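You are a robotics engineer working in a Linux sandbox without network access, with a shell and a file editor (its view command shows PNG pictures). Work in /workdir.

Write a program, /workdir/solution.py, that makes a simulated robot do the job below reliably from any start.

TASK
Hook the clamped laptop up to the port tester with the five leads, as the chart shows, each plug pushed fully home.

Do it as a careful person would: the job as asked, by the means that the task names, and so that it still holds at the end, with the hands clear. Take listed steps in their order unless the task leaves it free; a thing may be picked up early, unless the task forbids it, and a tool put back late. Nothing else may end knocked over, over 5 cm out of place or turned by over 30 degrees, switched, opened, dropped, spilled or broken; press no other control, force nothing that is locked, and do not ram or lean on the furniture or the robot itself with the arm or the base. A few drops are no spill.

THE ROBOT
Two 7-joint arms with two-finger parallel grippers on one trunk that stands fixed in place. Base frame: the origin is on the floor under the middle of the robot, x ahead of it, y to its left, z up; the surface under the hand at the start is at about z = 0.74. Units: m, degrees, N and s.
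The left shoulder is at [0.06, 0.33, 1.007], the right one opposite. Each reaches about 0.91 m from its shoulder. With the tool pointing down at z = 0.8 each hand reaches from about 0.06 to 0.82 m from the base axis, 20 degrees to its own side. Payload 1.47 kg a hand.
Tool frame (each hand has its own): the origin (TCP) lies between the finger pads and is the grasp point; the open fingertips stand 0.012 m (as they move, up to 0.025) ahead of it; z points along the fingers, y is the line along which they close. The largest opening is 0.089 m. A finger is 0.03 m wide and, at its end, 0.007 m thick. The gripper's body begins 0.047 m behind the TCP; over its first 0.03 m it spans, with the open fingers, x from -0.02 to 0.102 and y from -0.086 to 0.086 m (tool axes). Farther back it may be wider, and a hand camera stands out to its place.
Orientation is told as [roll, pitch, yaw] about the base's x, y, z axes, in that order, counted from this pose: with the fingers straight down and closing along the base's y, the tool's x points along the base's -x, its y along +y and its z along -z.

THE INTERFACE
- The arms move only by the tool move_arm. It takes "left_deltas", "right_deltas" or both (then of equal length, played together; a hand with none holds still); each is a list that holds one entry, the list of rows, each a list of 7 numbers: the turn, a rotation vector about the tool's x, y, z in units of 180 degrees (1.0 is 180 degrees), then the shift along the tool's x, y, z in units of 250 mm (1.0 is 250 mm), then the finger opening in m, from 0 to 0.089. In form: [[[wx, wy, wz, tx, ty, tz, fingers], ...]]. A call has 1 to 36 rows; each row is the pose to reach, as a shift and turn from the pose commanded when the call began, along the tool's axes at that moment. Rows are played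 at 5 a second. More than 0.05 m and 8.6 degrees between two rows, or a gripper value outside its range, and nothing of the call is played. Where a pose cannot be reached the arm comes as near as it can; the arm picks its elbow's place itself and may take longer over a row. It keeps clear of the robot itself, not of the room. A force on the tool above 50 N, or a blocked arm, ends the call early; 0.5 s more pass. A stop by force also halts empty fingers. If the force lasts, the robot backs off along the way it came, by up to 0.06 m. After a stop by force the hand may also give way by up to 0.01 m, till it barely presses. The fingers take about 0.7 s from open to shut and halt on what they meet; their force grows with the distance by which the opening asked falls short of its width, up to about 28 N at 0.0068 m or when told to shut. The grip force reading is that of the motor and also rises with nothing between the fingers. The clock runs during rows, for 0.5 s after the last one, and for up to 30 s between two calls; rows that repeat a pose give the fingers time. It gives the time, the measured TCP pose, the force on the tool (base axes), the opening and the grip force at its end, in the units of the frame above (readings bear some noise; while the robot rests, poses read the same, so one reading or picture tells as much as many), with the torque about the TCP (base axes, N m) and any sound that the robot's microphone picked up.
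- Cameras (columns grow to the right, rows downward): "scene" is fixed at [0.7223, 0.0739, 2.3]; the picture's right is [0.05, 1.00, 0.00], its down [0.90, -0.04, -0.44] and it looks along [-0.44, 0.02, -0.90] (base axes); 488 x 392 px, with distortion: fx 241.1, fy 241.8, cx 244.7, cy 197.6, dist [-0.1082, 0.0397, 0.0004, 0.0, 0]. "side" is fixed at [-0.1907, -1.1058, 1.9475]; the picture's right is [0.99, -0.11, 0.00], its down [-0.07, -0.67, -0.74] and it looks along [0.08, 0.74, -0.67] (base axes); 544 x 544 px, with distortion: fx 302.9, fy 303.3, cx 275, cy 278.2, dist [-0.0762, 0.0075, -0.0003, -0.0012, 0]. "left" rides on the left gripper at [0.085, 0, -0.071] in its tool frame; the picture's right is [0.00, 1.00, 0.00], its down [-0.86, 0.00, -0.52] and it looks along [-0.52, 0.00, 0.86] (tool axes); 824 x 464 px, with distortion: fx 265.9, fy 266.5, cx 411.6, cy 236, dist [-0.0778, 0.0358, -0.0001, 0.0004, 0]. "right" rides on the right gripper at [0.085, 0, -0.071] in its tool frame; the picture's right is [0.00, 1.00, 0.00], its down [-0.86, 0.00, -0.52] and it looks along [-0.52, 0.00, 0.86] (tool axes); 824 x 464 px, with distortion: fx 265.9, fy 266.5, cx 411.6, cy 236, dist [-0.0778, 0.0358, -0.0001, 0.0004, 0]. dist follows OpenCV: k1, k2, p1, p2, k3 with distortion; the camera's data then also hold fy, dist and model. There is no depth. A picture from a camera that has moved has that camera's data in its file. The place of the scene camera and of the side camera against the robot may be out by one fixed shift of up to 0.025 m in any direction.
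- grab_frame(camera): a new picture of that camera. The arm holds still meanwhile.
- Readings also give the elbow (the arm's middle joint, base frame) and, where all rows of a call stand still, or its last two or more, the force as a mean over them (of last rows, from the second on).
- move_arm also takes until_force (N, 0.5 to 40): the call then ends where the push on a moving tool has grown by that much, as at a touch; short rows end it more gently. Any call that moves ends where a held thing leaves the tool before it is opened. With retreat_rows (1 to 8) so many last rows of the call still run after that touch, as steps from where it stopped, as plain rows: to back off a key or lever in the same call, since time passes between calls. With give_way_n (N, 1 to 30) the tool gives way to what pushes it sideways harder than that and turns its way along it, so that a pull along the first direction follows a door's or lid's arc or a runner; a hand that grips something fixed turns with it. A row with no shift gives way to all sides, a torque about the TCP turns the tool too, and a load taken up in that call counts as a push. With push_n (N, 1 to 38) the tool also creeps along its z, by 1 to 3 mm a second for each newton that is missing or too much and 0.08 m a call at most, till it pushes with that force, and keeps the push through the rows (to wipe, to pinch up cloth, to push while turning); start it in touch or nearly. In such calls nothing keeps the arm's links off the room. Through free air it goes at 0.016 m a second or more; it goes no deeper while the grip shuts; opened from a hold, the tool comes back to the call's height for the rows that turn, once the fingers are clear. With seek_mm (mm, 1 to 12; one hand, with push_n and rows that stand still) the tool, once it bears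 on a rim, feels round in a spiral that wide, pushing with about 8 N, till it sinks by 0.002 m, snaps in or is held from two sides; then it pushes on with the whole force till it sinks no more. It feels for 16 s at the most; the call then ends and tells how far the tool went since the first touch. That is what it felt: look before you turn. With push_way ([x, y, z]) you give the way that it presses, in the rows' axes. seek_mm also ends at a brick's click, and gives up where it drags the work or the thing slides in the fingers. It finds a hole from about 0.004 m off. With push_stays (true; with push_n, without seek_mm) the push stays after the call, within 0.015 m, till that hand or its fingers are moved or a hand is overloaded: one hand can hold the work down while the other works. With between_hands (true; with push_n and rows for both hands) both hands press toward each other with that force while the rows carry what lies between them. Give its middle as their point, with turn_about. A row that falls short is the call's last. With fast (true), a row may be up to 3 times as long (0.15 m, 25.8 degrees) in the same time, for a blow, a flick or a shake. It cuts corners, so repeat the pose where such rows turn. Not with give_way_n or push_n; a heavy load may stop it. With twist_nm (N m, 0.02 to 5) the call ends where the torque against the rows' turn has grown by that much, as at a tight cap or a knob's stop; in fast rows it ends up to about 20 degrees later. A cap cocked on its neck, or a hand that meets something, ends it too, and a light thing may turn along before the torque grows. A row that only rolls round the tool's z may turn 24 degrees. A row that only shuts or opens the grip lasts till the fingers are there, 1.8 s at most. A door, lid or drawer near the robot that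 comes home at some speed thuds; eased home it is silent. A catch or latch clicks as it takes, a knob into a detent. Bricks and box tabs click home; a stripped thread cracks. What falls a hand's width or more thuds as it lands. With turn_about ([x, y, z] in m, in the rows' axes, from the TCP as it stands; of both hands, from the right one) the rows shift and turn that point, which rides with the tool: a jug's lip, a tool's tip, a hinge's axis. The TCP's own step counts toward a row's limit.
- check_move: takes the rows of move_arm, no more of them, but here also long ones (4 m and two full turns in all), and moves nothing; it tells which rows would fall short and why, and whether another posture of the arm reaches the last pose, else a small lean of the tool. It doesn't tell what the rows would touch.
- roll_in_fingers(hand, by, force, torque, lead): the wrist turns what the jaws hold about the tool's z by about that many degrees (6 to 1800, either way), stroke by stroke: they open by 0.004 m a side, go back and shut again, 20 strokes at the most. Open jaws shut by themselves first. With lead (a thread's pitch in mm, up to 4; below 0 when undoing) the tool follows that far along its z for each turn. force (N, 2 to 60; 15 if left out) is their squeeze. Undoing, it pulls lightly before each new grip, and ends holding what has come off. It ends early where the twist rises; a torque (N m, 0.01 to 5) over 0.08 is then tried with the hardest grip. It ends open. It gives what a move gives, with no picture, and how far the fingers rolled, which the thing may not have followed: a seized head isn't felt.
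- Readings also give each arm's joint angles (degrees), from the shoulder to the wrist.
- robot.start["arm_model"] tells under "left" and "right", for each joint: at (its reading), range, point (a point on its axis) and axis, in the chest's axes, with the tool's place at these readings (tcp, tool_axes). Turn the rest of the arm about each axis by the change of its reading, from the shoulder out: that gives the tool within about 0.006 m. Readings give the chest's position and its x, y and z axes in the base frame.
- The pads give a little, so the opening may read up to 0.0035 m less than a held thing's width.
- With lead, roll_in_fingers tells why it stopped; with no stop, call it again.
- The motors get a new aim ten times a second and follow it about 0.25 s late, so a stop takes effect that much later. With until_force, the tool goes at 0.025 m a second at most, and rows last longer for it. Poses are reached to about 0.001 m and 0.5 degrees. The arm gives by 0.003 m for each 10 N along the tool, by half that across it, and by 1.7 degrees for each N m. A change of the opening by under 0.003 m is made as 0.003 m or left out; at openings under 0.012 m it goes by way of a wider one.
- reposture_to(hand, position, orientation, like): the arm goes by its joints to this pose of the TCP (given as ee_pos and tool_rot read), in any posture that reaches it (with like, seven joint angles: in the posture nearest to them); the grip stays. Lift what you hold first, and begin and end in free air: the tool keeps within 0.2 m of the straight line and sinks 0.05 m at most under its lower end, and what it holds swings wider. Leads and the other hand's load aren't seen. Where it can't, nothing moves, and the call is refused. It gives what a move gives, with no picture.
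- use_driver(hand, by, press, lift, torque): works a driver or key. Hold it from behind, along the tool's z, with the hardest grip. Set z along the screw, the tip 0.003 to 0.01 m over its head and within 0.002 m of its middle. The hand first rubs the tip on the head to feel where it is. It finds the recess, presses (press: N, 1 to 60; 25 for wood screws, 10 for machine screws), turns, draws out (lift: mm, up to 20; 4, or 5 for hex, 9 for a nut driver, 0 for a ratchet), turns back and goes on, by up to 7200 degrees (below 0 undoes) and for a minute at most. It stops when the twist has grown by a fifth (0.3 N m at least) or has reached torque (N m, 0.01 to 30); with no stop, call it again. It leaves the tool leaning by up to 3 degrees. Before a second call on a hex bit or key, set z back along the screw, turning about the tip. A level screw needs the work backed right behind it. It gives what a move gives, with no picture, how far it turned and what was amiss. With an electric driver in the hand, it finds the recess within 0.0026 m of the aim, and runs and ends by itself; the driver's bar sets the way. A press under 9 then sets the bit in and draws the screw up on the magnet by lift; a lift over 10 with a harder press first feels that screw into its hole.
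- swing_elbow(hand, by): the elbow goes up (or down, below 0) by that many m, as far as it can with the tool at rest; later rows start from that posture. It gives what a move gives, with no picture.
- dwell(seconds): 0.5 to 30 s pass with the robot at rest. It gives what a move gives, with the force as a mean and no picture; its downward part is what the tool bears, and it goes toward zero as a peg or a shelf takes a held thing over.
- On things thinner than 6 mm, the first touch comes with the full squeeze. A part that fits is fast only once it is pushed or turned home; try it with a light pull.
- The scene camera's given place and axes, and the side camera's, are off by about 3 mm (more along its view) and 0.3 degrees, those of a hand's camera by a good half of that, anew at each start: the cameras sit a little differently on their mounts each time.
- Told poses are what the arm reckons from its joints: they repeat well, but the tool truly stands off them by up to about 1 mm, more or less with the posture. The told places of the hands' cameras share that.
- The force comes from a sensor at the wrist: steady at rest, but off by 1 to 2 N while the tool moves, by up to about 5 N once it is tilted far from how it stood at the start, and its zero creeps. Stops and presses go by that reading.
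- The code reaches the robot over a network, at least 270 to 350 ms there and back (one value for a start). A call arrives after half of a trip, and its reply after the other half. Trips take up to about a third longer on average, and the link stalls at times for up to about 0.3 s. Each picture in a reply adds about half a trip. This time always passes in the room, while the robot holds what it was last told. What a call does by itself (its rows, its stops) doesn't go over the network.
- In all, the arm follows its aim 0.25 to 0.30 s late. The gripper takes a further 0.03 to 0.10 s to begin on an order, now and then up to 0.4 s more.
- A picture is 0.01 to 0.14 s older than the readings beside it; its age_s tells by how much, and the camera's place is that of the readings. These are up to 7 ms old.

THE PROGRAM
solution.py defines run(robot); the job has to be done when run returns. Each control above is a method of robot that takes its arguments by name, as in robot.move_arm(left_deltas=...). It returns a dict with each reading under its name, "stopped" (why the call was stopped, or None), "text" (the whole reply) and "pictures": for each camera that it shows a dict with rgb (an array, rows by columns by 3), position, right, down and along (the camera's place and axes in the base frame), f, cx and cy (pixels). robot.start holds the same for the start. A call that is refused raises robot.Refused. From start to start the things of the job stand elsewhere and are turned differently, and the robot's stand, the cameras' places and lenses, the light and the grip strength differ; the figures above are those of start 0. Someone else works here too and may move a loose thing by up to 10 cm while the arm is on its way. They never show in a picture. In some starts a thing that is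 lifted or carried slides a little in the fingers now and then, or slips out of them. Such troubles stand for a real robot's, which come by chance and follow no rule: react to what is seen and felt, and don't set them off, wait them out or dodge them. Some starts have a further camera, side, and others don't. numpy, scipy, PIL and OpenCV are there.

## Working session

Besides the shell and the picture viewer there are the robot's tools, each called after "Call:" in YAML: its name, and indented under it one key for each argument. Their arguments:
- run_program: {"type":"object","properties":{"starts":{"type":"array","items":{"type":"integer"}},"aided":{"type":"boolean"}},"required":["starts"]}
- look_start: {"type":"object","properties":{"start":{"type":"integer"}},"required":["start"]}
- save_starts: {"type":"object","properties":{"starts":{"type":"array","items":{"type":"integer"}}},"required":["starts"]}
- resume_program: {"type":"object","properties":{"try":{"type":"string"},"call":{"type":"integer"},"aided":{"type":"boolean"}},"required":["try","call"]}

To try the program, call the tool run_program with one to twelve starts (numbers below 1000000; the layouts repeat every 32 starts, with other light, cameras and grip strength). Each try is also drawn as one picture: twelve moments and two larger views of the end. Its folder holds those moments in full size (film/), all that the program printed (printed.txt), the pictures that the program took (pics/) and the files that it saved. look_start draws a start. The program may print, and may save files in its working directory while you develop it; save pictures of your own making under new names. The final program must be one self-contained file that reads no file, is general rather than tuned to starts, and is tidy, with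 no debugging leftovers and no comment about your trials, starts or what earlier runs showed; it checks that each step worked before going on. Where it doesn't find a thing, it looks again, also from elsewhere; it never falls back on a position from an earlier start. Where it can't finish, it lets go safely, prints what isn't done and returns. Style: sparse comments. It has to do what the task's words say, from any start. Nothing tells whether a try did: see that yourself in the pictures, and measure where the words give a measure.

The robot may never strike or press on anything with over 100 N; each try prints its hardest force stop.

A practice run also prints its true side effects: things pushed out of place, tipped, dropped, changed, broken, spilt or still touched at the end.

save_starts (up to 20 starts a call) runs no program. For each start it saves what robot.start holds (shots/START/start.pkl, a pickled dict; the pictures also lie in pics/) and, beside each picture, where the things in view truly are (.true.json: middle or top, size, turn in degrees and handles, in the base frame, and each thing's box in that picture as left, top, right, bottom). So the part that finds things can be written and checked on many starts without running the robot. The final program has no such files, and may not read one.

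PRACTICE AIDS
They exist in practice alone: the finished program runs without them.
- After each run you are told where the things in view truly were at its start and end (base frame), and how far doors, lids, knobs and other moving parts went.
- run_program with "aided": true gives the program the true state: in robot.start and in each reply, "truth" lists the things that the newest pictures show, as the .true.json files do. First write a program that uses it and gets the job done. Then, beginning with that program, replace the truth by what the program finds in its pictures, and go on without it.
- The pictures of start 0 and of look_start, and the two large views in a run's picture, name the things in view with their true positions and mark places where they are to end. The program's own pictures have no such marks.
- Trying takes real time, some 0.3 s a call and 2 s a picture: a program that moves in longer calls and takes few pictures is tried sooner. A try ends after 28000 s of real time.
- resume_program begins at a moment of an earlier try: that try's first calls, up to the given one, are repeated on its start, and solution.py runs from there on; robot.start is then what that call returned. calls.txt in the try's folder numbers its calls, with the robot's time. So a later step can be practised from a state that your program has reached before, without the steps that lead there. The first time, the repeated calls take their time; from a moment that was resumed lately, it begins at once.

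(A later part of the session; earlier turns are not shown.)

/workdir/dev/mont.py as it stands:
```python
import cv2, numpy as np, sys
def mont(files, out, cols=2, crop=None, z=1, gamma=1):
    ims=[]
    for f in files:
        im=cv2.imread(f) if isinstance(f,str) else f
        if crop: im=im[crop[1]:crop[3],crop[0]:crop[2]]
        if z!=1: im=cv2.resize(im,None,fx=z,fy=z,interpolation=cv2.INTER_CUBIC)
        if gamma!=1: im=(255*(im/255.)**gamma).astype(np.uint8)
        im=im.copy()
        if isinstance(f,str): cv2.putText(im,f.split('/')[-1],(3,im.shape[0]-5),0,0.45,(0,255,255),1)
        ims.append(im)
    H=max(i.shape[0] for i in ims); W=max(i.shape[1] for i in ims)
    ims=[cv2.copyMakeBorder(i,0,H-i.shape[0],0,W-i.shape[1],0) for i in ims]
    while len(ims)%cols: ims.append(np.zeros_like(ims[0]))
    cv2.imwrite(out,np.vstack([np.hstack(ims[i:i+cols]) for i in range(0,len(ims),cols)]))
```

```bash
cd /workdir && cat dev/x3.py dev/draw.py dev/ds.py; cat runs/014_start0/printed.txt | head -80; echo ------; cat runs/014_start12/printed.txt | head -60
```

```text
np.set_printoptions(precision=4,suppress=True,linewidth=200)
def run(robot):
    j=Job(robot); a=j.arms
    j.find_panels()
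    N=[0]
    def look(tag):
        j.survey()
        im,P=draw(j.map,j.plugs); cv2.putText(im,tag,(5,15),0,0.5,(0,255,255),1)
        cv2.imwrite(f'm{N[0]:02d}.png',im); N[0]+=1
    def flip(name,hand,y,d=0.12):
        ps=j.plugs[name]; other=HANDS[hand=='left']
        c=np.r_[ps[0].cord]; m=np.mean([q.place for q in ps],0)
        i=min(np.linalg.norm(c-m,axis=1).argmax(),len(c)-1); i=56
        p=c[i]; t=c[i-2]-c[i+2]; yaw=np.degrees(np.arctan2(t[1],t[0]))
        v=m-p; h=np.degrees(np.arctan2(v[1],v[0]))
        yaw=h+90*SIDE[hand]
        z=TABLE+FINGER-0.0003
        a.opening[hand]=0.02
        a.move({hand:(np.r_[p,z+0.06],attitude(yaw)),other:j.aside(other)})
        a.move({hand:(np.r_[p,z+0.01],attitude(yaw))})
        a.move({hand:(np.r_[p,z],attitude(yaw))},step=0.004,until_force=6)
        print('pinch',a.grip(hand,0))
        a.move({hand:(np.r_[p+0.03*way(h),z+0.14],attitude(yaw))},step=0.025)
        a.move({hand:(np.r_[p+0.08*way(h),z+0.30],attitude(yaw))},step=0.025)
        x=j.face-d
        print(a.move({hand:(np.r_[x,y,z+0.30],attitude(180*SIDE[hand]))},step=0.025))
        print(a.move({hand:(np.r_[x+0.03,y,z+0.30],attitude(270*SIDE[hand]))},step=0.025,settle=5))
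        a.move({hand:(np.r_[x+0.01,y,z+0.255],attitude(270*SIDE[hand]))},step=0.02)
        a.move({hand:(np.r_[x-0.13,y,z+0.13],attitude(270*SIDE[hand]))},step=0.02)
        a.move({hand:(np.r_[x-0.24,y,z+0.004],attitude(270*SIDE[hand]))},step=0.02)
        a.grip(hand,0.02); a.shift(hand,[0,0,0.2]); a.opening[hand]=WIDE
        a.move({hand:(np.r_[0.45,y,1.0],attitude(140*SIDE[hand]))})
        a.move({hand:(np.r_[0.45,y,1.0],attitude(0))})
        look('flip '+name)
        print([(t['name'],t['centre'],t['yaw']) for t in robot.grab_frame(camera=hand)['truth'] if t['name']==name+' plug'])
    def say(tag,hand,ref):
        r=a.reading; print('  ',tag,np.round((a.pose(hand)[0]-ref)*1000,1),r[hand+'_tool_rot'],'F',r[hand+'_force'],r[hand+'_opening'],r.get('heard'),(r['stopped'] or '')[:200])
    def trial(name,hand,offs):
        L=LEADS[name]; other=HANDS[hand=='left']
        p=j.plugs[name][hand=='right']
        R=attitude(p.yaw,-15)
        tcp=lambda p:np.r_[p.place-0.003*way(p.yaw),TABLE+0.0044]-FINGER*attitude(p.yaw,-15)[:,2]
        a.move({hand:(tcp(p)+[0,0,0.08],R),other:j.aside(other)},settle=1)
        m=Map([j.view(hand)],p.place-0.1,p.place+0.1,0.0005,j.hidden)
        q=min(m.plugs(name,0.02),key=lambda q:np.linalg.norm(q.place-p.place)); print(name,q.place,q.yaw,q.score,'vs',p.place,p.yaw)
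        a.opening[hand]=L.width+0.012; R=attitude(q.yaw,-15)
        a.move({hand:(tcp(q)+[0,0,0.015],R)})
        a.move({hand:(tcp(q),R)},step=0.004,until_force=5,settle=1)
        print('grip',a.grip(hand,0)); say('held',hand,tcp(q))
        dz=a.pose(hand)[0][2]-TABLE-L.height/2
        R=attitude(0,-15); P=j.panel[hand]; names=[x[0] for x in PANELS[DEVICE[hand]]['ports']]
        k=names.index(L.ports[hand=='right'])
        home=np.array([P[0]-0.017-FINGER*R[0,2],P[1]+((len(names)-1)/2-k)*PORT_PITCH,TABLE+PORT_HEIGHT+dz])
        a.shift(hand,[0,0,0.06])
        a.move({hand:(home+[-0.03,0,0.03],R)})
        for off,seek in offs:
            off=np.array([0,*off])/1000
            a.move({hand:(home+off+[-L.tip-0.005,0,0],R)},step=0.01,settle=2); say(f'pre {off*1000}',hand,home)
            if seek:
                a.reading=robot.move_arm(**{hand+'_deltas':[[a.row(hand,np.zeros(6))]*5]},push_n=24,seek_mm=6,push_way=[float(v) for v in R[0]])
                say('seek',hand,home); print([l for l in a.reading['text'].split('\n') if not l.startswith(('left','right','chest'))])
            else:
                a.move({hand:(home+off+[0.006,0,0],R)},step=0.0016,until_force=4); say('touch',hand,home)
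                a.move({hand:(home+off+[0.016,0,0],R)},step=0.0016,until_force=26); say('push',hand,home)
            for f in (2,4,8,16):
                ok=a.move({hand:(home+off+[-L.tip-0.006,0,0],R)},step=0.002,until_force=f); say(f'pull{f}',hand,home)
                if not a.reading['stopped']: break
        a.shift(hand,[-0.02,0,0.02])
        a.move({hand:(tcp(q)+[0,0,0.03],attitude(q.yaw,-15))}); a.move({hand:(tcp(q)+[0,0,0.001],attitude(q.yaw,-15))},step=0.01)
        a.grip(hand,L.width+0.012); a.shift(hand,[0,0,0.08]); a.opening[hand]=WIDE
    look('start')
    if j.middle<-0.07:
        flip('video','left',-0.07); trial('video','left',[((0,0),0)])
        look(''); flip('sound','right',-0.24); trial('sound','right',[((0,0),0)])
    elif j.face<0.66:
        flip('data','left',0.26); trial('data','left',[((0,0),0)])
        look(''); flip('network','right',-0.27); trial('network','right',[((0,0),0)])
    else:
        trial('power','left',[((0,0),0),((3,0),0),((3,0),1),((0,-3),1)])
        look(''); trial('video','right',[((0,0),0),((3,0),0),((3,0),1),((0,3),1)])
COL=dict(power=(0,200,255),network=(255,80,0),video=(0,0,0),data=(255,255,255),sound=(0,170,0))
def draw(m,plugs,z=1):
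    im=np.full(m.seen.shape+(3,),128,np.float32)
    for k,s in m.share.items(): im+=s[...,None]*(np.array(COL[k])-128)
    im[m.clutter]=(128,100,160); im[~m.seen]=(60,60,60)
    im=np.ascontiguousarray(np.clip(im,0,255).astype(np.uint8)[::-1,::-1])
    if z!=1: im=cv2.resize(im,None,fx=z,fy=z)
    H,W=m.seen.shape
    def P(p): c=(np.asarray(p)-m.low)/m.res; return np.round(np.stack([W-1-c[...,1],H-1-c[...,0]],-1)*z).astype(np.int32)
    for k,ps in plugs.items():
        for p in ps:
            a,l=way(p.yaw),way(p.yaw+90); w=LEADS[k].width/2
            cv2.polylines(im,[P([p.place+a*u+l*v for u,v in ((-.014,-w),(.014,-w),(.022,0),(.014,w),(-.014,w))])],True,(0,0,255),1)
            for q in P(p.cord)[::2]: cv2.circle(im,tuple(int(v) for v in q),1,(0,0,255),-1)
    return im,P
import pickle, numpy as np, cv2, sys
sys.path.insert(0,'dev')
import mont
def D(n): return pickle.load(open(f'runs/011_start{n}/D.pkl','rb'))
def bgr(p): return np.ascontiguousarray(p['rgb'][::-1,::-1,::-1])
def load(g,*fs):
    for f in fs: exec(open(f'dev/{f}.py').read(),g)
left shift 0.5341412425041199 [0.0002 0.0008 0.0046]
right shift 0.38333433866500854 [0.0012 0.0009 0.0008]
left panel 0.9557463366010815 [0.6363 0.1609 0.7819 0.1574]
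right panel 0.8465865846245068 [ 0.6347 -0.151   0.7809 -0.1396]
pinch 0.0036
True
True
[('data plug', [0.491, 0.211, 0.745], 95.0), ('data plug', [0.497, 0.3, 0.745], 84.0)]
data [0.5041 0.2996] -6.883567264949846 (0.9296404123306274, np.float64(0.6860092878341675)) vs [0.4994 0.3018] -2.4090689964604053
grip 0.0171
   held [-1.   0.4  0.6] [0.3, -15.3, -6.8] F [-0.4, 0.4, 1.7] 0.0171 None 
   pre [0. 0. 0.] [-14.1  -0.6   0.9] [-0.1, -15.2, -0.1] F [0.1, 0.0, -0.1] 0.0171 None 
   touch [-4.8 -0.1 -0.4] [-0.1, -15.2, -0.1] F [-0.1, 0.1, 0.1] 0.0168 None stopped in row 8 (left hand): the force on the tool changed by as much as was asked; the commanded pose now lies on the row's line, as far along as the tool got
   push [ 2.2 -0.7  0.1] [0.3, -14.0, 0.1] F [-3.6, 0.7, 1.1] 0.0168 None stopped in row 13 (left hand): the force on the tool changed by as much as was asked; the commanded pose now lies on the row's line, as far along as the tool got
   pull2 [ 2.  -0.5 -0.1] [-0.2, -14.6, 0.2] F [-0.5, -0.1, -0.5] 0.0168 None stopped in row 3 (left hand): the force on the tool changed by as much as was asked; the commanded pose now lies on the row's line, as far along as the tool got
   pull4 [ 1.7 -0.5 -0.3] [-0.2, -15.1, 0.2] F [-0.3, 0.2, 0.2] 0.0168 None stopped in row 2 (left hand): the force on the tool changed by as much as was asked; the commanded pose now lies on the row's line, as far along as the tool got
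   pull8 [ 0.7 -0.1 -0.3] [-0.2, -15.0, 0.2] F [-2.1, 0.8, 0.9] 0.0168 None stopped in row 3 (left hand): the force on the tool changed by as much as was asked; the commanded pose now lies on the row's line, as far along as the tool got
   pull16 [-15.1  -0.4   1. ] [-0.2, -15.1, 0.2] F [0.3, -0.1, -0.2] 0.0168 None 
pinch 0.0036
True
True
[('network plug', [0.501, -0.322, 0.747], 90.0), ('network plug', [0.504, -0.228, 0.747], 87.0)]
network [ 0.4979 -0.3229] -1.216758696935102 (0.9518629312515259, np.float64(0.6436890363693237)) vs [ 0.4971 -0.3227] 1.9131379923583154
grip 0.016
   held [-0.1 -0.4 -0.3] [-0.3, -15.2, -1.3] F [-0.5, -0.6, 0.5] 0.016 None 
   pre [0. 0. 0.] [-17.9   1.3   0.3] [0.1, -15.1, 0.4] F [-0.4, -0.8, -0.2] 0.016 None 
   touch [-11.3   0.7   0.4] [0.0, -14.9, 0.1] F [-1.0, -1.2, 0.0] 0.016 None stopped in row 7 (right hand): the force on the tool changed by as much as was asked; the commanded pose now lies on the row's line, as far along as the tool got
   push [-0.2  0.8  0.3] [-0.6, -14.5, 0.2] F [-4.4, -1.9, 1.6] 0.016 snap stopped in row 15 (right hand): the force on the tool changed by as much as was asked; the commanded pose now lies on the row's line, as far along as the tool got
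   pull2 [-0.5  0.6  0. ] [-0.1, -15.1, 0.1] F [-0.3, -0.3, 0.3] 0.016 None stopped in row 3 (right hand): the force on the tool changed by as much as was asked; the commanded pose now lies on the row's line, as far along as the tool got
   pull4 [-0.6  0.6  0. ] [-0.1, -15.1, 0.1] F [0.0, -0.2, 0.3] 0.016 None stopped in row 3 (right hand): the force on the tool changed by as much as was asked; the commanded pose now lies on the row's line, as far along as the tool got
   pull8 [-4.6  0.2 -0.2] [-0.1, -15.3, 0.1] F [-4.0, -1.5, 1.3] 0.016 None stopped in row 5 (right hand): the force on the tool changed by as much as was asked; the commanded pose now lies on the row's line, as far along as the tool got
   pull16 [-17.3   0.1  -0.2] [-0.1, -14.8, 0.1] F [-0.3, -0.6, -0.2] 0.016 pop 
------
left shift 0.53605055809021 [ 0.0012 -0.0007  0.0004]
right shift 0.4302554130554199 [-0.0004  0.      0.0004]
left panel 0.9367284494901379 [0.7356 0.159  0.7811 0.0221]
right panel 0.8480830849791033 [ 0.7361 -0.1483  0.7818  0.3035]
power [0.5848 0.1601] 8.043812778870802 (0.9013399481773376, np.float64(0.5661110877990723)) vs [0.5854 0.1592] 8.221376306817461
grip 0.012
   held [-0.7  0.  -0.5] [0.1, -15.0, 8.0] F [0.3, -0.1, 0.4] 0.012 None 
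   pre [0. 0. 0.] [-14.8  -0.1   0.2] [0.0, -14.9, -0.3] F [0.2, 0.2, 0.2] 0.012 None 
   touch [-10.8   1.2   0.1] [0.0, -14.9, -0.2] F [-2.2, 1.8, 1.2] 0.012 None stopped in row 5 (left hand): the force on the tool changed by as much as was asked; the commanded pose now lies on the row's line, as far along as the tool got
   push [-2.2  1.   0.2] [-0.1, -14.5, 0.3] F [-1.9, 1.7, 0.5] 0.012 snap stopped in row 13 (left hand): the force on the tool changed by as much as was asked; the commanded pose now lies on the row's line, as far along as the tool got
   pull2 [-2.4  0.9 -0. ] [0.2, -14.9, 0.2] F [-1.1, 2.3, 0.8] 0.012 None stopped in row 2 (left hand): the force on the tool changed by as much as was asked; the commanded pose now lies on the row's line, as far along as the tool got
   pull4 [-2.7  1.2 -0.3] [0.0, -15.4, -0.1] F [-1.4, 2.6, 0.4] 0.012 None stopped in row 3 (left hand): the force on the tool changed by as much as was asked; the commanded pose now lies on the row's line, as far along as the tool got
   pull8 [-3.4  1.  -0.2] [0.0, -15.2, 0.3] F [-2.2, 2.5, 0.9] 0.012 None stopped in row 4 (left hand): the force on the tool changed by as much as was asked; the commanded pose now lies on the row's line, as far along as the tool got
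   pull16 [-15.2  -2.7   0.1] [0.0, -15.1, -0.4] F [0.4, 0.2, 0.3] 0.012 pop 
   pre [0. 3. 0.] [-15.3   3.6  -0.1] [0.0, -14.8, -0.1] F [0.2, 0.2, 0.0] 0.012 None 
   touch [-11.2   1.7  -0. ] [-0.3, -14.7, -0.4] F [-0.4, -1.4, 0.5] 0.012 None stopped in row 6 (left hand): the force on the tool changed by as much as was asked; the commanded pose now lies on the row's line, as far along as the tool got
   push [-2.   1.2  0.2] [-0.1, -14.3, -0.1] F [-2.0, -2.2, 0.5] 0.012 snap stopped in row 14 (left hand): the force on the tool changed by as much as was asked; the commanded pose now lies on the row's line, as far along as the tool got
   pull2 [-2.2  1.  -0. ] [-0.1, -14.7, 0.2] F [-1.4, -2.6, 0.9] 0.012 None stopped in row 2 (left hand): the force on the tool changed by as much as was asked; the commanded pose now lies on the row's line, as far along as the tool got
   pull4 [-2.5  1.4 -0.2] [-0.3, -15.2, -0.2] F [-1.2, -2.5, 1.0] 0.012 None stopped in row 2 (left hand): the force on the tool changed by as much as was asked; the commanded pose now lies on the row's line, as far along as the tool got
   pull8 [-3.3  1.6 -0.2] [-0.3, -15.2, -0.1] F [-2.2, -2.5, 0.7] 0.012 None stopped in row 3 (left hand): the force on the tool changed by as much as was asked; the commanded pose now lies on the row's line, as far along as the tool got
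   pull16 [-15.2   5.4   0.8] [0.4, -15.2, 0.3] F [0.3, -0.1, 0.1] 0.012 pop 
   pre [0. 3. 0.] [-14.3   3.1  -0.6] [0.3, -14.7, 0.3] F [0.2, 0.2, 0.1] 0.012 None 
   seek [-1.2  1.2  1.3] [-0.1, -11.7, 0.0] F [-1.3, 0.2, 0.5] 0.012 snap stopped in row 5 (left hand): it sank and bears again, or is held from two sides; the commanded pose is now the measured one
['clock: 57.2', 'the left tool went since the first touch: [0.0091, 0.0002, 0.0017]', 'heard: snap', 'stopped in row 5 (left hand): it sank and bears again, or is held from two sides; the commanded pose is now the measured one']
   pull2 [-1.4  1.1  1.1] [0.0, -12.2, 0.0] F [0.1, -0.1, 0.5] 0.012 None stopped in row 3 (left hand): the force on the tool changed by as much as was asked; the commanded pose now lies on the row's line, as far along as the tool got
   pull4 [-2.3  1.3  0.6] [0.0, -13.2, 0.0] F [-0.3, 0.3, 0.6] 0.012 None stopped in row 3 (left hand): the force on the tool changed by as much as was asked; the commanded pose now lies on the row's line, as far along as the tool got
   pull8 [-3.4  1.2  0.5] [0.1, -13.7, 0.0] F [-1.5, 0.0, 1.2] 0.012 None stopped in row 3 (left hand): the force on the tool changed by as much as was asked; the commanded pose now lies on the row's line, as far along as the tool got
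   pull16 [-15.2   3.1  -0.1] [-0.2, -15.0, 0.1] F [0.4, 0.0, 0.0] 0.012 pop 
   pre [ 0.  0. -3.] [-15.6   0.3  -3. ] [-0.2, -15.0, 0.1] F [0.3, 0.1, 0.3] 0.012 None 
   seek [-1.1  0.9  1.2] [0.8, -11.9, 0.0] F [-2.0, 0.3, 0.3] 0.012 snap stopped in row 5 (left hand): it sank and bears again, or is held from two sides; the commanded pose is now the measured one
['clock: 69.6', 'the left tool went since the first touch: [0.0101, 0.0007, 0.0038]', 'heard: snap', 'stopped in row 5 (left hand): it sank and bears again, or is held from two sides; the commanded pose is now the measured one']
   pull2 [-1.5  0.9  0.8] [0.7, -12.8, 0.0] F [-0.2, 0.0, 0.3] 0.012 None stopped in row 3 (left hand): the force on the tool changed by as much as was asked; the commanded pose now lies on the row's line, as far along as the tool got
   pull4 [-1.9  1.1  0.6] [0.5, -13.2, -0.2] F [0.6, 0.2, 0.4] 0.012 None stopped in row 3 (left hand): the force on the tool changed by as much as was asked; the commanded pose now lies on the row's line, as far along as the tool got
   pull8 [-5.8  0.9  0.1] [0.2, -14.2, 0.0] F [-2.3, 0.7, 1.8] 0.012 None stopped in row 5 (left hand): the force on the tool changed by as much as was asked; the commanded pose now lies on the row's line, as far along as the tool got
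   pull16 [-14.4  -0.8  -2.8] [-0.3, -14.9, -0.1] F [0.2, 0.0, 0.0] 0.012 pop 
video [ 0.6175 -0.0383] 19.954138991362214 (0.7959039807319641, np.float64(0.4552830755710602)) vs [ 0.6145 -0.0407] 18.110345967407056
grip 0.0211
   held [ 0.3 -0.3 -0. ] [-0.1, -15.0, 19.9] F [0.1, -0.4, 0.2] 0.0211 None 
   pre [0. 0. 0.] [-13.   -0.5  -0.5] [0.0, -15.1, -0.1] F [0.1, -0.4, -0.2] 0.0211 None 
   touch [-9.7 -0.5  0. ] [0.0, -15.1, -0.1] F [-0.2, 0.0, -0.5] 0.0211 None stopped in row 4 (right hand): the force on the tool changed by as much as was asked; the commanded pose now lies on the row's line, as far along as the tool got
   push [-0.3 -0.4  0.4] [-0.2, -14.4, -0.1] F [-3.4, -0.4, 0.5] 0.0209 snap stopped in row 14 (right hand): the force on the tool changed by as much as was asked; the commanded pose now lies on the row's line, as far along as the tool got
   pull2 [-0.5 -0.4  0.1] [-0.1, -14.9, -0.2] F [-0.3, 0.0, -0.1] 0.0209 None stopped in row 3 (right hand): the force on the tool changed by as much as was asked; the commanded pose now lies on the row's line, as far along as the tool got
   pull4 [-0.6 -0.4  0. ] [0.0, -15.1, -0.2] F [-0.2, -0.2, -0.2] 0.0209 None stopped in row 3 (right hand): the force on the tool changed by as much as was asked; the commanded pose now lies on the row's line, as far along as the tool got
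   pull8 [-0.8 -0.4 -0.1] [0.0, -15.4, -0.2] F [-0.2, -0.2, -0.4] 0.0209 None stopped in row 4 (right hand): the force on the tool changed by as much as was asked; the commanded pose now lies on the row's line, as far along as the tool got
   pull16 [-15.   -0.1   0.4] [-0.1, -14.9, 0.3] F [0.1, -0.1, -0.3] 0.0209 pop 
   pre [0. 3. 0.] [-14.    3.5  -0.2] [-0.1, -14.9, 0.3] F [0.0, -0.3, -0.2] 0.0209 None 
   touch [-9.4  3.1 -0.6] [0.4, -14.8, -0.3] F [-0.6, -0.2, -0.4] 0.0209 None stopped in row 6 (right hand): the force on the tool changed by as much as was asked; the commanded pose now lies on the row's line, as far along as the tool got
   push [-9.2  3.3 -1.8] [-0.1, -14.2, 0.1] F [-2.2, -0.6, -0.1] 0.0209 None stopped in row 9 (right hand): the force on the tool changed by as much as was asked; the commanded pose now lies on the row's line, as far along as the tool got
   pull2 [-13.9   3.1   1.7] [0.2, -15.7, 0.0] F [0.1, -0.1, -0.2] 0.0209 None 
   pre [0. 3. 0.] [-14.9   2.7  -0.6] [0.1, -15.2, 0.1] F [0.1, -0.3, -0.1] 0.0209 None 
   seek [ 1.9 -0.5  3.8] [-0.7, -7.7, 0.1] F [-1.6, -0.8, -0.6] 0.0209 snap stopped in row 5 (right hand): it sank and bears again, or is held from two sides; the commanded pose is now the measured one
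['clock: 136.4', 'the right tool went since the first touch: [0.0112, -0.0039, 0.005]', 'heard: snap', 'stopped in row 5 (right hand): it sank and bears again, or is held from two sides; the commanded pose is now the measured one']
   pull2 [ 1.1 -0.4  3.2] [-0.5, -9.3, 0.0] F [-0.1, -0.5, 0.0] 0.0209 None stopped in row 3 (right hand): the force on the tool changed by as much as was asked; the commanded pose now lies on the row's line, as far along as the tool got
   pull4 [ 0.6 -0.4  2.8] [-0.3, -10.2, -0.2] F [1.9, -0.2, -1.7] 0.0209 None stopped in row 3 (right hand): the force on the tool changed by as much as was asked; the commanded pose now lies on the row's line, as far along as the tool got
   pull8 [-0.2 -0.4  1.8] [-0.7, -12.0, 0.2] F [1.3, 0.0, -1.7] 0.0209 None stopped in row 4 (right hand): the force on the tool changed by as much as was asked; the commanded pose now lies on the row's line, as far along as the tool got
   pull16 [-15.4   4.    1.2] [0.3, -15.1, 0.0] F [0.2, -0.2, -0.3] 0.0209 pop 
   pre [0. 0. 3.] [-14.2   0.2   3.1] [-0.2, -15.2, 0.1] F [-0.1, -0.2, -0.2] 0.0209 None 
   seek [ 0.8 -0.3  2.6] [-0.8, -10.7, 0.1] F [-1.9, -0.9, -0.4] 0.0209 snap stopped in row 5 (right hand): it sank and bears again, or is held from two sides; the commanded pose is now the measured one
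['clock: 150.6', 'the right tool went since the first touch: [0.0079, 0.0001, 0.0017]', 'heard: snap', 'stopped in row 5 (right hand): it sank and bears again, or is held from two sides; the commanded pose is now the measured one']
   pull2 [ 0.6 -0.3  2.5] [-0.8, -11.0, 0.1] F [-0.2, -0.3, 0.1] 0.0209 None stopped in row 2 (right hand): the force on the tool changed by as much as was asked; the commanded pose now lies on the row's line, as far along as the tool got
```

```bash
cd /workdir && grep -n -i "snap\|pop" runs/*/printed.txt | cut -c1-170 | head -50; ls runs/014_start0 runs/014_start0/*; cat runs/014_start8/printed.txt | cut -c1-150
```

```text
runs/005_start0/printed.txt:10:    | heard: snap
runs/007_start0/printed.txt:16:sound F 17 [-0.3 -0.1  0.2] [-0.2, -14.7, 0.1] [-1.1, -0.2, 0.3] snap True
runs/007_start0/printed.txt:33:video F 21 [0.5 0.2 0.4] [-0.2, -14.5, 0.0] [-1.3, -0.8, 0.4] snap True
runs/007_start0/printed.txt:49:power F 17 [ 1.2 -0.1  0.2] [-0.3, -14.7, -0.1] [-2.2, -1.2, 3.0] snap True
runs/007_start0/printed.txt:66:data F 21 [ 0.9 -1.5  0.7] [0.2, -14.5, -0.2] [-1.0, -1.7, -0.4] snap True
runs/008_start0/printed.txt:11:    | heard: snap
runs/008_start0/printed.txt:14:    | heard: snap
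runs/008_start0/printed.txt:20:    | heard: pop
runs/008_start0/printed.txt:27:    | heard: snap
runs/008_start0/printed.txt:30:    | heard: snap
runs/014_start0/printed.txt:28:   push [-0.2  0.8  0.3] [-0.6, -14.5, 0.2] F [-4.4, -1.9, 1.6] 0.016 snap stopped in row 15 (right hand): the force on the tool changed by
runs/014_start0/printed.txt:32:   pull16 [-17.3   0.1  -0.2] [-0.1, -14.8, 0.1] F [-0.3, -0.6, -0.2] 0.016 pop 
runs/014_start12/printed.txt:10:   push [-2.2  1.   0.2] [-0.1, -14.5, 0.3] F [-1.9, 1.7, 0.5] 0.012 snap stopped in row 13 (left hand): the force on the tool changed by 
runs/014_start12/printed.txt:14:   pull16 [-15.2  -2.7   0.1] [0.0, -15.1, -0.4] F [0.4, 0.2, 0.3] 0.012 pop 
runs/014_start12/printed.txt:17:   push [-2.   1.2  0.2] [-0.1, -14.3, -0.1] F [-2.0, -2.2, 0.5] 0.012 snap stopped in row 14 (left hand): the force on the tool changed b
runs/014_start12/printed.txt:21:   pull16 [-15.2   5.4   0.8] [0.4, -15.2, 0.3] F [0.3, -0.1, 0.1] 0.012 pop 
runs/014_start12/printed.txt:23:   seek [-1.2  1.2  1.3] [-0.1, -11.7, 0.0] F [-1.3, 0.2, 0.5] 0.012 snap stopped in row 5 (left hand): it sank and bears again, or is hel
runs/014_start12/printed.txt:24:['clock: 57.2', 'the left tool went since the first touch: [0.0091, 0.0002, 0.0017]', 'heard: snap', 'stopped in row 5 (left hand): it san
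runs/014_start12/printed.txt:28:   pull16 [-15.2   3.1  -0.1] [-0.2, -15.0, 0.1] F [0.4, 0.0, 0.0] 0.012 pop 
runs/014_start12/printed.txt:30:   seek [-1.1  0.9  1.2] [0.8, -11.9, 0.0] F [-2.0, 0.3, 0.3] 0.012 snap stopped in row 5 (left hand): it sank and bears again, or is held
runs/014_start12/printed.txt:31:['clock: 69.6', 'the left tool went since the first touch: [0.0101, 0.0007, 0.0038]', 'heard: snap', 'stopped in row 5 (left hand): it san
runs/014_start12/printed.txt:35:   pull16 [-14.4  -0.8  -2.8] [-0.3, -14.9, -0.1] F [0.2, 0.0, 0.0] 0.012 pop 
runs/014_start12/printed.txt:41:   push [-0.3 -0.4  0.4] [-0.2, -14.4, -0.1] F [-3.4, -0.4, 0.5] 0.0209 snap stopped in row 14 (right hand): the force on the tool changed
runs/014_start12/printed.txt:45:   pull16 [-15.   -0.1   0.4] [-0.1, -14.9, 0.3] F [0.1, -0.1, -0.3] 0.0209 pop 
runs/014_start12/printed.txt:51:   seek [ 1.9 -0.5  3.8] [-0.7, -7.7, 0.1] F [-1.6, -0.8, -0.6] 0.0209 snap stopped in row 5 (right hand): it sank and bears again, or is 
runs/014_start12/printed.txt:52:['clock: 136.4', 'the right tool went since the first touch: [0.0112, -0.0039, 0.005]', 'heard: snap', 'stopped in row 5 (right hand): it 
runs/014_start12/printed.txt:56:   pull16 [-15.4   4.    1.2] [0.3, -15.1, 0.0] F [0.2, -0.2, -0.3] 0.0209 pop 
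runs/014_start12/printed.txt:58:   seek [ 0.8 -0.3  2.6] [-0.8, -10.7, 0.1] F [-1.9, -0.9, -0.4] 0.0209 snap stopped in row 5 (right hand): it sank and bears again, or is
runs/014_start12/printed.txt:59:['clock: 150.6', 'the right tool went since the first touch: [0.0079, 0.0001, 0.0017]', 'heard: snap', 'stopped in row 5 (right hand): it 
runs/014_start12/printed.txt:63:   pull16 [-15.    0.3   4.2] [-0.1, -14.8, 0.0] F [0.1, -0.1, -0.4] 0.0209 pop 
runs/014_start8/printed.txt:14:   push [-2.  -0.7  0.2] [0.3, -14.5, -0.2] F [-3.7, 1.3, 1.8] 0.0208 snap stopped in row 14 (left hand): the force on the tool changed by 
runs/014_start8/printed.txt:18:   pull16 [-14.6   0.1  -0.7] [0.5, -14.8, 0.0] F [0.1, 0.3, -0.3] 0.0208 pop 
runs/014_start8/printed.txt:28:   push [-1.6  1.1 -0. ] [0.1, -14.3, 0.0] F [-3.7, 1.3, -0.4] 0.0112 snap stopped in row 15 (right hand): the force on the tool changed by
runs/014_start8/printed.txt:31:   pull8 [-19.1  -1.5   1.3] [-0.3, -15.6, -0.3] F [-0.3, 0.0, -0.4] 0.0112 pop 
runs/014_start0/calls.txt
runs/014_start0/film.png
runs/014_start0/m00.png
runs/014_start0/m01.png
runs/014_start0/m02.png
runs/014_start0/m03.png
runs/014_start0/printed.txt
runs/014_start0/solution.py

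runs/014_start0:
calls.txt
film
film.png
m00.png
m01.png
m02.png
m03.png
pics
printed.txt
solution.py

runs/014_start0/film:
00_0s.png
01_17s.png
02_35s.png
03_49s.png
04_59s.png
05_80s.png
06_93s.png
07_110s.png
08_127s.png
09_142s.png
10_169s.png
11_180s.png

runs/014_start0/pics:
000_left.json
000_left.png
000_right.json
000_right.png
000_scene.json
000_scene.png
000_side.json
000_side.png
002_left.json
002_left.png
003_right.json
003_right.png
006_left.json
006_left.png
007_right.json
007_right.png
009_left.json
009_left.png
010_right.json
010_right.png
034_left.json
034_left.png
035_right.json
035_right.png
036_left.json
036_left.png
039_left.json
039_left.png
063_left.json
063_left.png
064_right.json
064_right.png
088_left.json
088_left.png
089_right.json
089_right.png
090_right.json
090_right.png
092_right.json
092_right.png
left shift 0.3746624290943146 [-0.0012  0.0011 -0.0011]
right shift 0.484649658203125 [-0.0009 -0.0006  0.0007]
left panel 0.8997068295557568 [ 0.6347  0.0605  0.7803 -0.2423]
right panel 0.8533619080942891 [ 0.6356 -0.2523  0.7813  0.0344]
pinch 0.0029
True
True
[('video plug', [0.494, -0.122, 0.746], 94.0), ('video plug', [0.505, -0.027, 0.746], 88.0)]
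video [ 0.5032 -0.0275] -3.8712434457888207 (0.8032328486442566, np.float64(0.4281114637851715)) vs [ 0.5034 -0.0266] -0.8324505744637349
grip 0.0212
   held [-0.5  0.5 -0.3] [-0.1, -15.0, -4.0] F [0.2, 0.2, 0.3] 0.0212 None 
   pre [0. 0. 0.] [-14.7   0.6  -0.3] [0.0, -14.8, 0.2] F [-0.1, 0.2, -0.2] 0.0212 None 
   touch [-10.8   0.4   0.2] [0.0, -14.9, 0.2] F [0.0, -0.2, 0.1] 0.0212 None stopped in row 5 (left hand): the force on the tool changed by as much a
   push [-2.  -0.7  0.2] [0.3, -14.5, -0.2] F [-3.7, 1.3, 1.8] 0.0208 snap stopped in row 14 (left hand): the force on the tool changed by as much as 
   pull2 [-2.2 -0.4 -0.1] [-0.2, -15.1, -0.1] F [-0.1, -0.4, 0.1] 0.0208 None stopped in row 2 (left hand): the force on the tool changed by as much a
   pull4 [-2.2 -0.4 -0.1] [-0.2, -15.1, -0.1] F [0.2, -0.5, 0.7] 0.0208 None stopped in row 3 (left hand): the force on the tool changed by as much as
   pull8 [-3.   0.  -0.2] [-0.4, -15.4, -0.1] F [-1.4, 0.3, 0.6] 0.0208 None stopped in row 4 (left hand): the force on the tool changed by as much as
   pull16 [-14.6   0.1  -0.7] [0.5, -14.8, 0.0] F [0.1, 0.3, -0.3] 0.0208 pop 
pinch 0.0032
True
True
[('sound plug', [0.502, -0.289, 0.745], 92.0), ('sound plug', [0.501, -0.194, 0.745], 87.0)]
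sound [ 0.4987 -0.2916] 1.0324786076971293 (0.9307908415794373, np.float64(0.5921398401260376)) vs [ 0.4988 -0.2917] 2.609776171046093
grip 0.0112
   held [-0.   0.   0.1] [-0.1, -15.2, 1.0] F [0.1, 0.1, -0.3] 0.0112 None 
   pre [0. 0. 0.] [-18.9  -0.3   0.4] [0.0, -15.0, 0.1] F [0.4, 0.3, -0.6] 0.0112 None 
   touch [-11.9   1.   -0.2] [0.1, -14.7, 0.1] F [-1.0, 0.5, -0.1] 0.0112 None stopped in row 8 (right hand): the force on the tool changed by as much
   push [-1.6  1.1 -0. ] [0.1, -14.3, 0.0] F [-3.7, 1.3, -0.4] 0.0112 snap stopped in row 15 (right hand): the force on the tool changed by as much as
   pull2 [-1.7  1.  -0.1] [0.3, -14.5, 0.0] F [0.7, 2.7, -2.7] 0.0112 None stopped in row 2 (right hand): the force on the tool changed by as much as 
   pull4 [-2.4  1.2 -0.5] [0.1, -14.8, -0.1] F [0.3, 2.6, -3.0] 0.0112 None stopped in row 3 (right hand): the force on the tool changed by as much as
   pull8 [-19.1  -1.5   1.3] [-0.3, -15.6, -0.3] F [-0.3, 0.0, -0.4] 0.0112 pop 
```

```bash
cd /workdir && cat dev/mont.py dev/vis.py dev/t4.py; ls v shots; cat runs/010_start0/printed.txt | cut -c1-160 | head -70
```

```text
import cv2, numpy as np, sys
def mont(files, out, cols=2, crop=None, z=1, gamma=1):
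    ims=[]
    for f in files:
        im=cv2.imread(f) if isinstance(f,str) else f
        if crop: im=im[crop[1]:crop[3],crop[0]:crop[2]]
        if z!=1: im=cv2.resize(im,None,fx=z,fy=z,interpolation=cv2.INTER_CUBIC)
        if gamma!=1: im=(255*(im/255.)**gamma).astype(np.uint8)
        im=im.copy()
        if isinstance(f,str): cv2.putText(im,f.split('/')[-1],(3,im.shape[0]-5),0,0.45,(0,255,255),1)
        ims.append(im)
    H=max(i.shape[0] for i in ims); W=max(i.shape[1] for i in ims)
    ims=[cv2.copyMakeBorder(i,0,H-i.shape[0],0,W-i.shape[1],0) for i in ims]
    while len(ims)%cols: ims.append(np.zeros_like(ims[0]))
    cv2.imwrite(out,np.vstack([np.hstack(ims[i:i+cols]) for i in range(0,len(ims),cols)]))
import numpy as np, cv2, pickle
from scipy.optimize import least_squares
def load(f): return pickle.load(open(f,'rb'))
def axes(p):
    A=np.array([p['right'],p['down'],p['along']],float)
    u,_,vt=np.linalg.svd(A); return u@vt
def proj(p,P):
    q=(np.asarray(P,float)-p['position'])@axes(p).T
    z=np.maximum(q[...,2],1e-4)
    x,y=q[...,0]/z,q[...,1]/z
    k1,k2,p1,p2,k3=p['dist']; r=x*x+y*y
    s=1+r*(k1+r*(k2+r*k3))
    return np.stack([p['f']*(x*s+2*p1*x*y+p2*(r+2*x*x))+p['cx'],p['fy']*(y*s+p1*(r+2*y*y)+2*p2*x*y)+p['cy']],-1)
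def ray(p,uv):
    uv=np.asarray(uv,float)
    K=np.array([[p['f'],0,p['cx']],[0,p['fy'],p['cy']],[0,0,1]])
    n=cv2.undistortPointsIter(uv.reshape(-1,1,2),K,np.array(p['dist'],float),None,None,(3,40,1e-9)).reshape(uv.shape)
    d=np.concatenate([n,np.ones(n.shape[:-1]+(1,))],-1)@axes(p)
    return d/np.linalg.norm(d,axis=-1,keepdims=True)
def flip(uv): return np.array([823,463])-np.asarray(uv,float)
def tri(ps,uvs):
    A=np.zeros((3,3));b=np.zeros(3)
    for p,uv in zip(ps,uvs):
        d=ray(p,uv);M=np.eye(3)-np.outer(d,d);A+=M;b+=M@p['position']
    P=np.linalg.solve(A,b)
    return P,[np.round(proj(p,P)-uv,1) for p,uv in zip(ps,uvs)]
def rect(p,o,u,v,w,h,res):
    a,b=np.meshgrid((np.arange(w)-(w-1)/2)*res,(np.arange(h)-(h-1)/2)*res)
    P=np.asarray(o)+a[...,None]*np.asarray(u)+b[...,None]*np.asarray(v)
    m=proj(p,P).astype(np.float32)
    return cv2.remap(p['rgb'],m[...,0],m[...,1],cv2.INTER_CUBIC)
import sys,time; sys.path.insert(0,'dev')
from ds import *
load(globals(),'p1','p2','p3','p4','draw')
np.set_printoptions(precision=2,suppress=True,linewidth=200)
cal=pickle.load(open('dev/cal.pkl','rb'))
ims=[]
for n in range(12):
  d=D(n); t0=time.time()
  mid=(d['coarse']['left']+d['coarse']['right'])/2; mid[0]=0.635+round((mid[0]-0.635)/0.05)*0.05
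  def hidden(g):
      return (g[...,0]>mid[0]-0.003)&(np.abs(g[...,1]-mid[1])<0.28)|(g[...,0]<mid[0]-0.348)
  m=Map([View(d['survey'][h]['pic'],cal[n,h]) for h in HANDS],mid[:2]+[-0.35,-0.5],mid[:2]+[0.02,0.42],0.001,hidden)
  t1=time.time()
  pl={k:m.plugs(k) for k in LEADS}
  T={tuple(t['centre']):t for h in HANDS for t in d['survey'][h]['truth'] if t['name'].endswith('plug')}
  out=[]
  for k in pl:
    for p in pl[k]:
        c=p.place+way(p.yaw)*((LEADS[k].tip-0.01)/2)
        t=min(T.values(),key=lambda t:np.linalg.norm(c-t['centre'][:2]))
        out.append([*((c-t['centre'][:2])*1000),p.yaw-t['yaw']-90,*p.score,len(p.cord)])
  out=np.array(out)
  print(n,[len(v) for v in pl.values()],'mean',out.mean(0),'maxabs',np.abs(out).max(0)[:3],'min',out.min(0)[3:],round(t1-t0,1),round(time.time()-t1,1))
  ims.append(draw(m,pl)[0])
mont.mont(ims[:6],'v/a.png',2); mont.mont(ims[6:],'v/b.png',2)
shots:
0
1
10
11
12
13
14
15
2
3
4
5
6
7
8
9

v:
a.png
b.png
m0.png
m1.png
-15 0.42 -0.25 #####s
-15 0.42 -0.12 ######
-15 0.42 0 ######
-15 0.42 0.12 ######
-15 0.42 0.24 7#####
-15 0.42 0.36 77####
-15 0.42 0.46 ?7####
-15 0.52 -0.25 ####ss
-15 0.52 -0.12 ######
-15 0.52 0 ######
-15 0.52 0.12 ######
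-15 0.52 0.24 7#####
-15 0.52 0.36 77####
-15 0.52 0.46 ?7####
-15 0.62 -0.12 #####s
-15 0.62 0 ######
-15 0.62 0.12 7#####
-15 0.62 0.24 7#####
-15 0.62 0.36 77####
-15 0.62 0.46 77####
-15 0.72 0 7####s
-15 0.72 0.12 7#####
-15 0.72 0.24 77####
-15 0.72 0.36 77####
-15 0.72 0.46 777###
0 0.22 -0.25 ######
0 0.22 -0.12 ######
0 0.22 0 ######
0 0.22 0.12 ######
0 0.22 0.24 ??????
0 0.22 0.36 ??????
0 0.22 0.46 ??7###
0 0.32 -0.25 ######
0 0.32 -0.12 ######
0 0.32 0 ######
0 0.32 0.12 ######
0 0.32 0.24 ######
0 0.32 0.36 ?#####
0 0.32 0.46 ??####
0 0.42 -0.25 ######
0 0.42 -0.12 ######
0 0.42 0 ######
0 0.42 0.12 ######
0 0.42 0.24 ######
0 0.42 0.36 7#####
0 0.42 0.46 77####
0 0.52 -0.25 7sssss
0 0.52 -0.12 ######
0 0.52 0 ######
0 0.52 0.12 ######
0 0.52 0.24 7#####
0 0.52 0.36 7#####
0 0.52 0.46 77####
```

```bash
cd /workdir && python dev/t4.py
```

```text
0 [2, 2, 2, 2, 2] mean [-0.19 -0.28  0.5   0.85  0.43 59.  ] maxabs [4.17 2.32 3.77] min [ 0.82  0.2  59.  ] 0.3 0.8
1 [2, 2, 2, 2, 2] mean [-0.3   0.43  0.23  0.85  0.47 59.  ] maxabs [4.64 1.6  3.45] min [ 0.81  0.36 59.  ] 0.3 0.8
2 [2, 2, 2, 2, 2] mean [-1.1  -0.75  0.5   0.85  0.43 55.1 ] maxabs [2.16 2.91 3.73] min [ 0.8   0.32 37.  ] 0.3 0.8
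3 [2, 2, 2, 2, 2] mean [-1.36 -0.24  1.37  0.86  0.45 55.8 ] maxabs [3.61 2.5  3.64] min [ 0.83  0.36 34.  ] 0.3 0.8
4 [2, 2, 2, 2, 2] mean [-1.41 -0.87  0.84  0.87  0.44 50.9 ] maxabs [2.48 1.98 2.85] min [ 0.81  0.35 30.  ] 0.3 0.8
5 [2, 2, 2, 2, 2] mean [-2.46 -0.19  0.24  0.83  0.43 57.1 ] maxabs [4.17 2.1  3.47] min [ 0.76  0.3  49.  ] 0.3 0.8
6 [2, 2, 2, 2, 2] mean [-1.57 -0.37  0.94  0.86  0.46 49.3 ] maxabs [3.19 3.43 3.97] min [ 0.82  0.38 31.  ] 0.3 0.8
7 [2, 2, 2, 2, 2] mean [-0.72 -0.88  0.65  0.86  0.43 56.9 ] maxabs [2.76 1.84 3.47] min [ 0.79  0.32 48.  ] 0.3 0.8
8 [2, 2, 2, 2, 2] mean [-1.07 -1.14  0.95  0.8   0.41 56.9 ] maxabs [2.96 3.48 3.78] min [ 0.7  0.3 45. ] 0.3 0.8
9 [2, 2, 2, 2, 2] mean [-1.09 -0.44  1.08  0.86  0.44 52.2 ] maxabs [2.07 1.86 2.83] min [ 0.76  0.34 25.  ] 0.3 0.8
10 [2, 2, 2, 2, 2] mean [-1.36 -0.33  0.41  0.85  0.45 53.9 ] maxabs [2.49 0.89 3.27] min [ 0.78  0.32 43.  ] 0.3 0.8
11 [2, 2, 2, 2, 2] mean [-2.75 -0.47  1.62  0.81  0.38 55.6 ] maxabs [11.69  6.09  7.26] min [ 0.68  0.17 41.  ] 0.3 0.8
```

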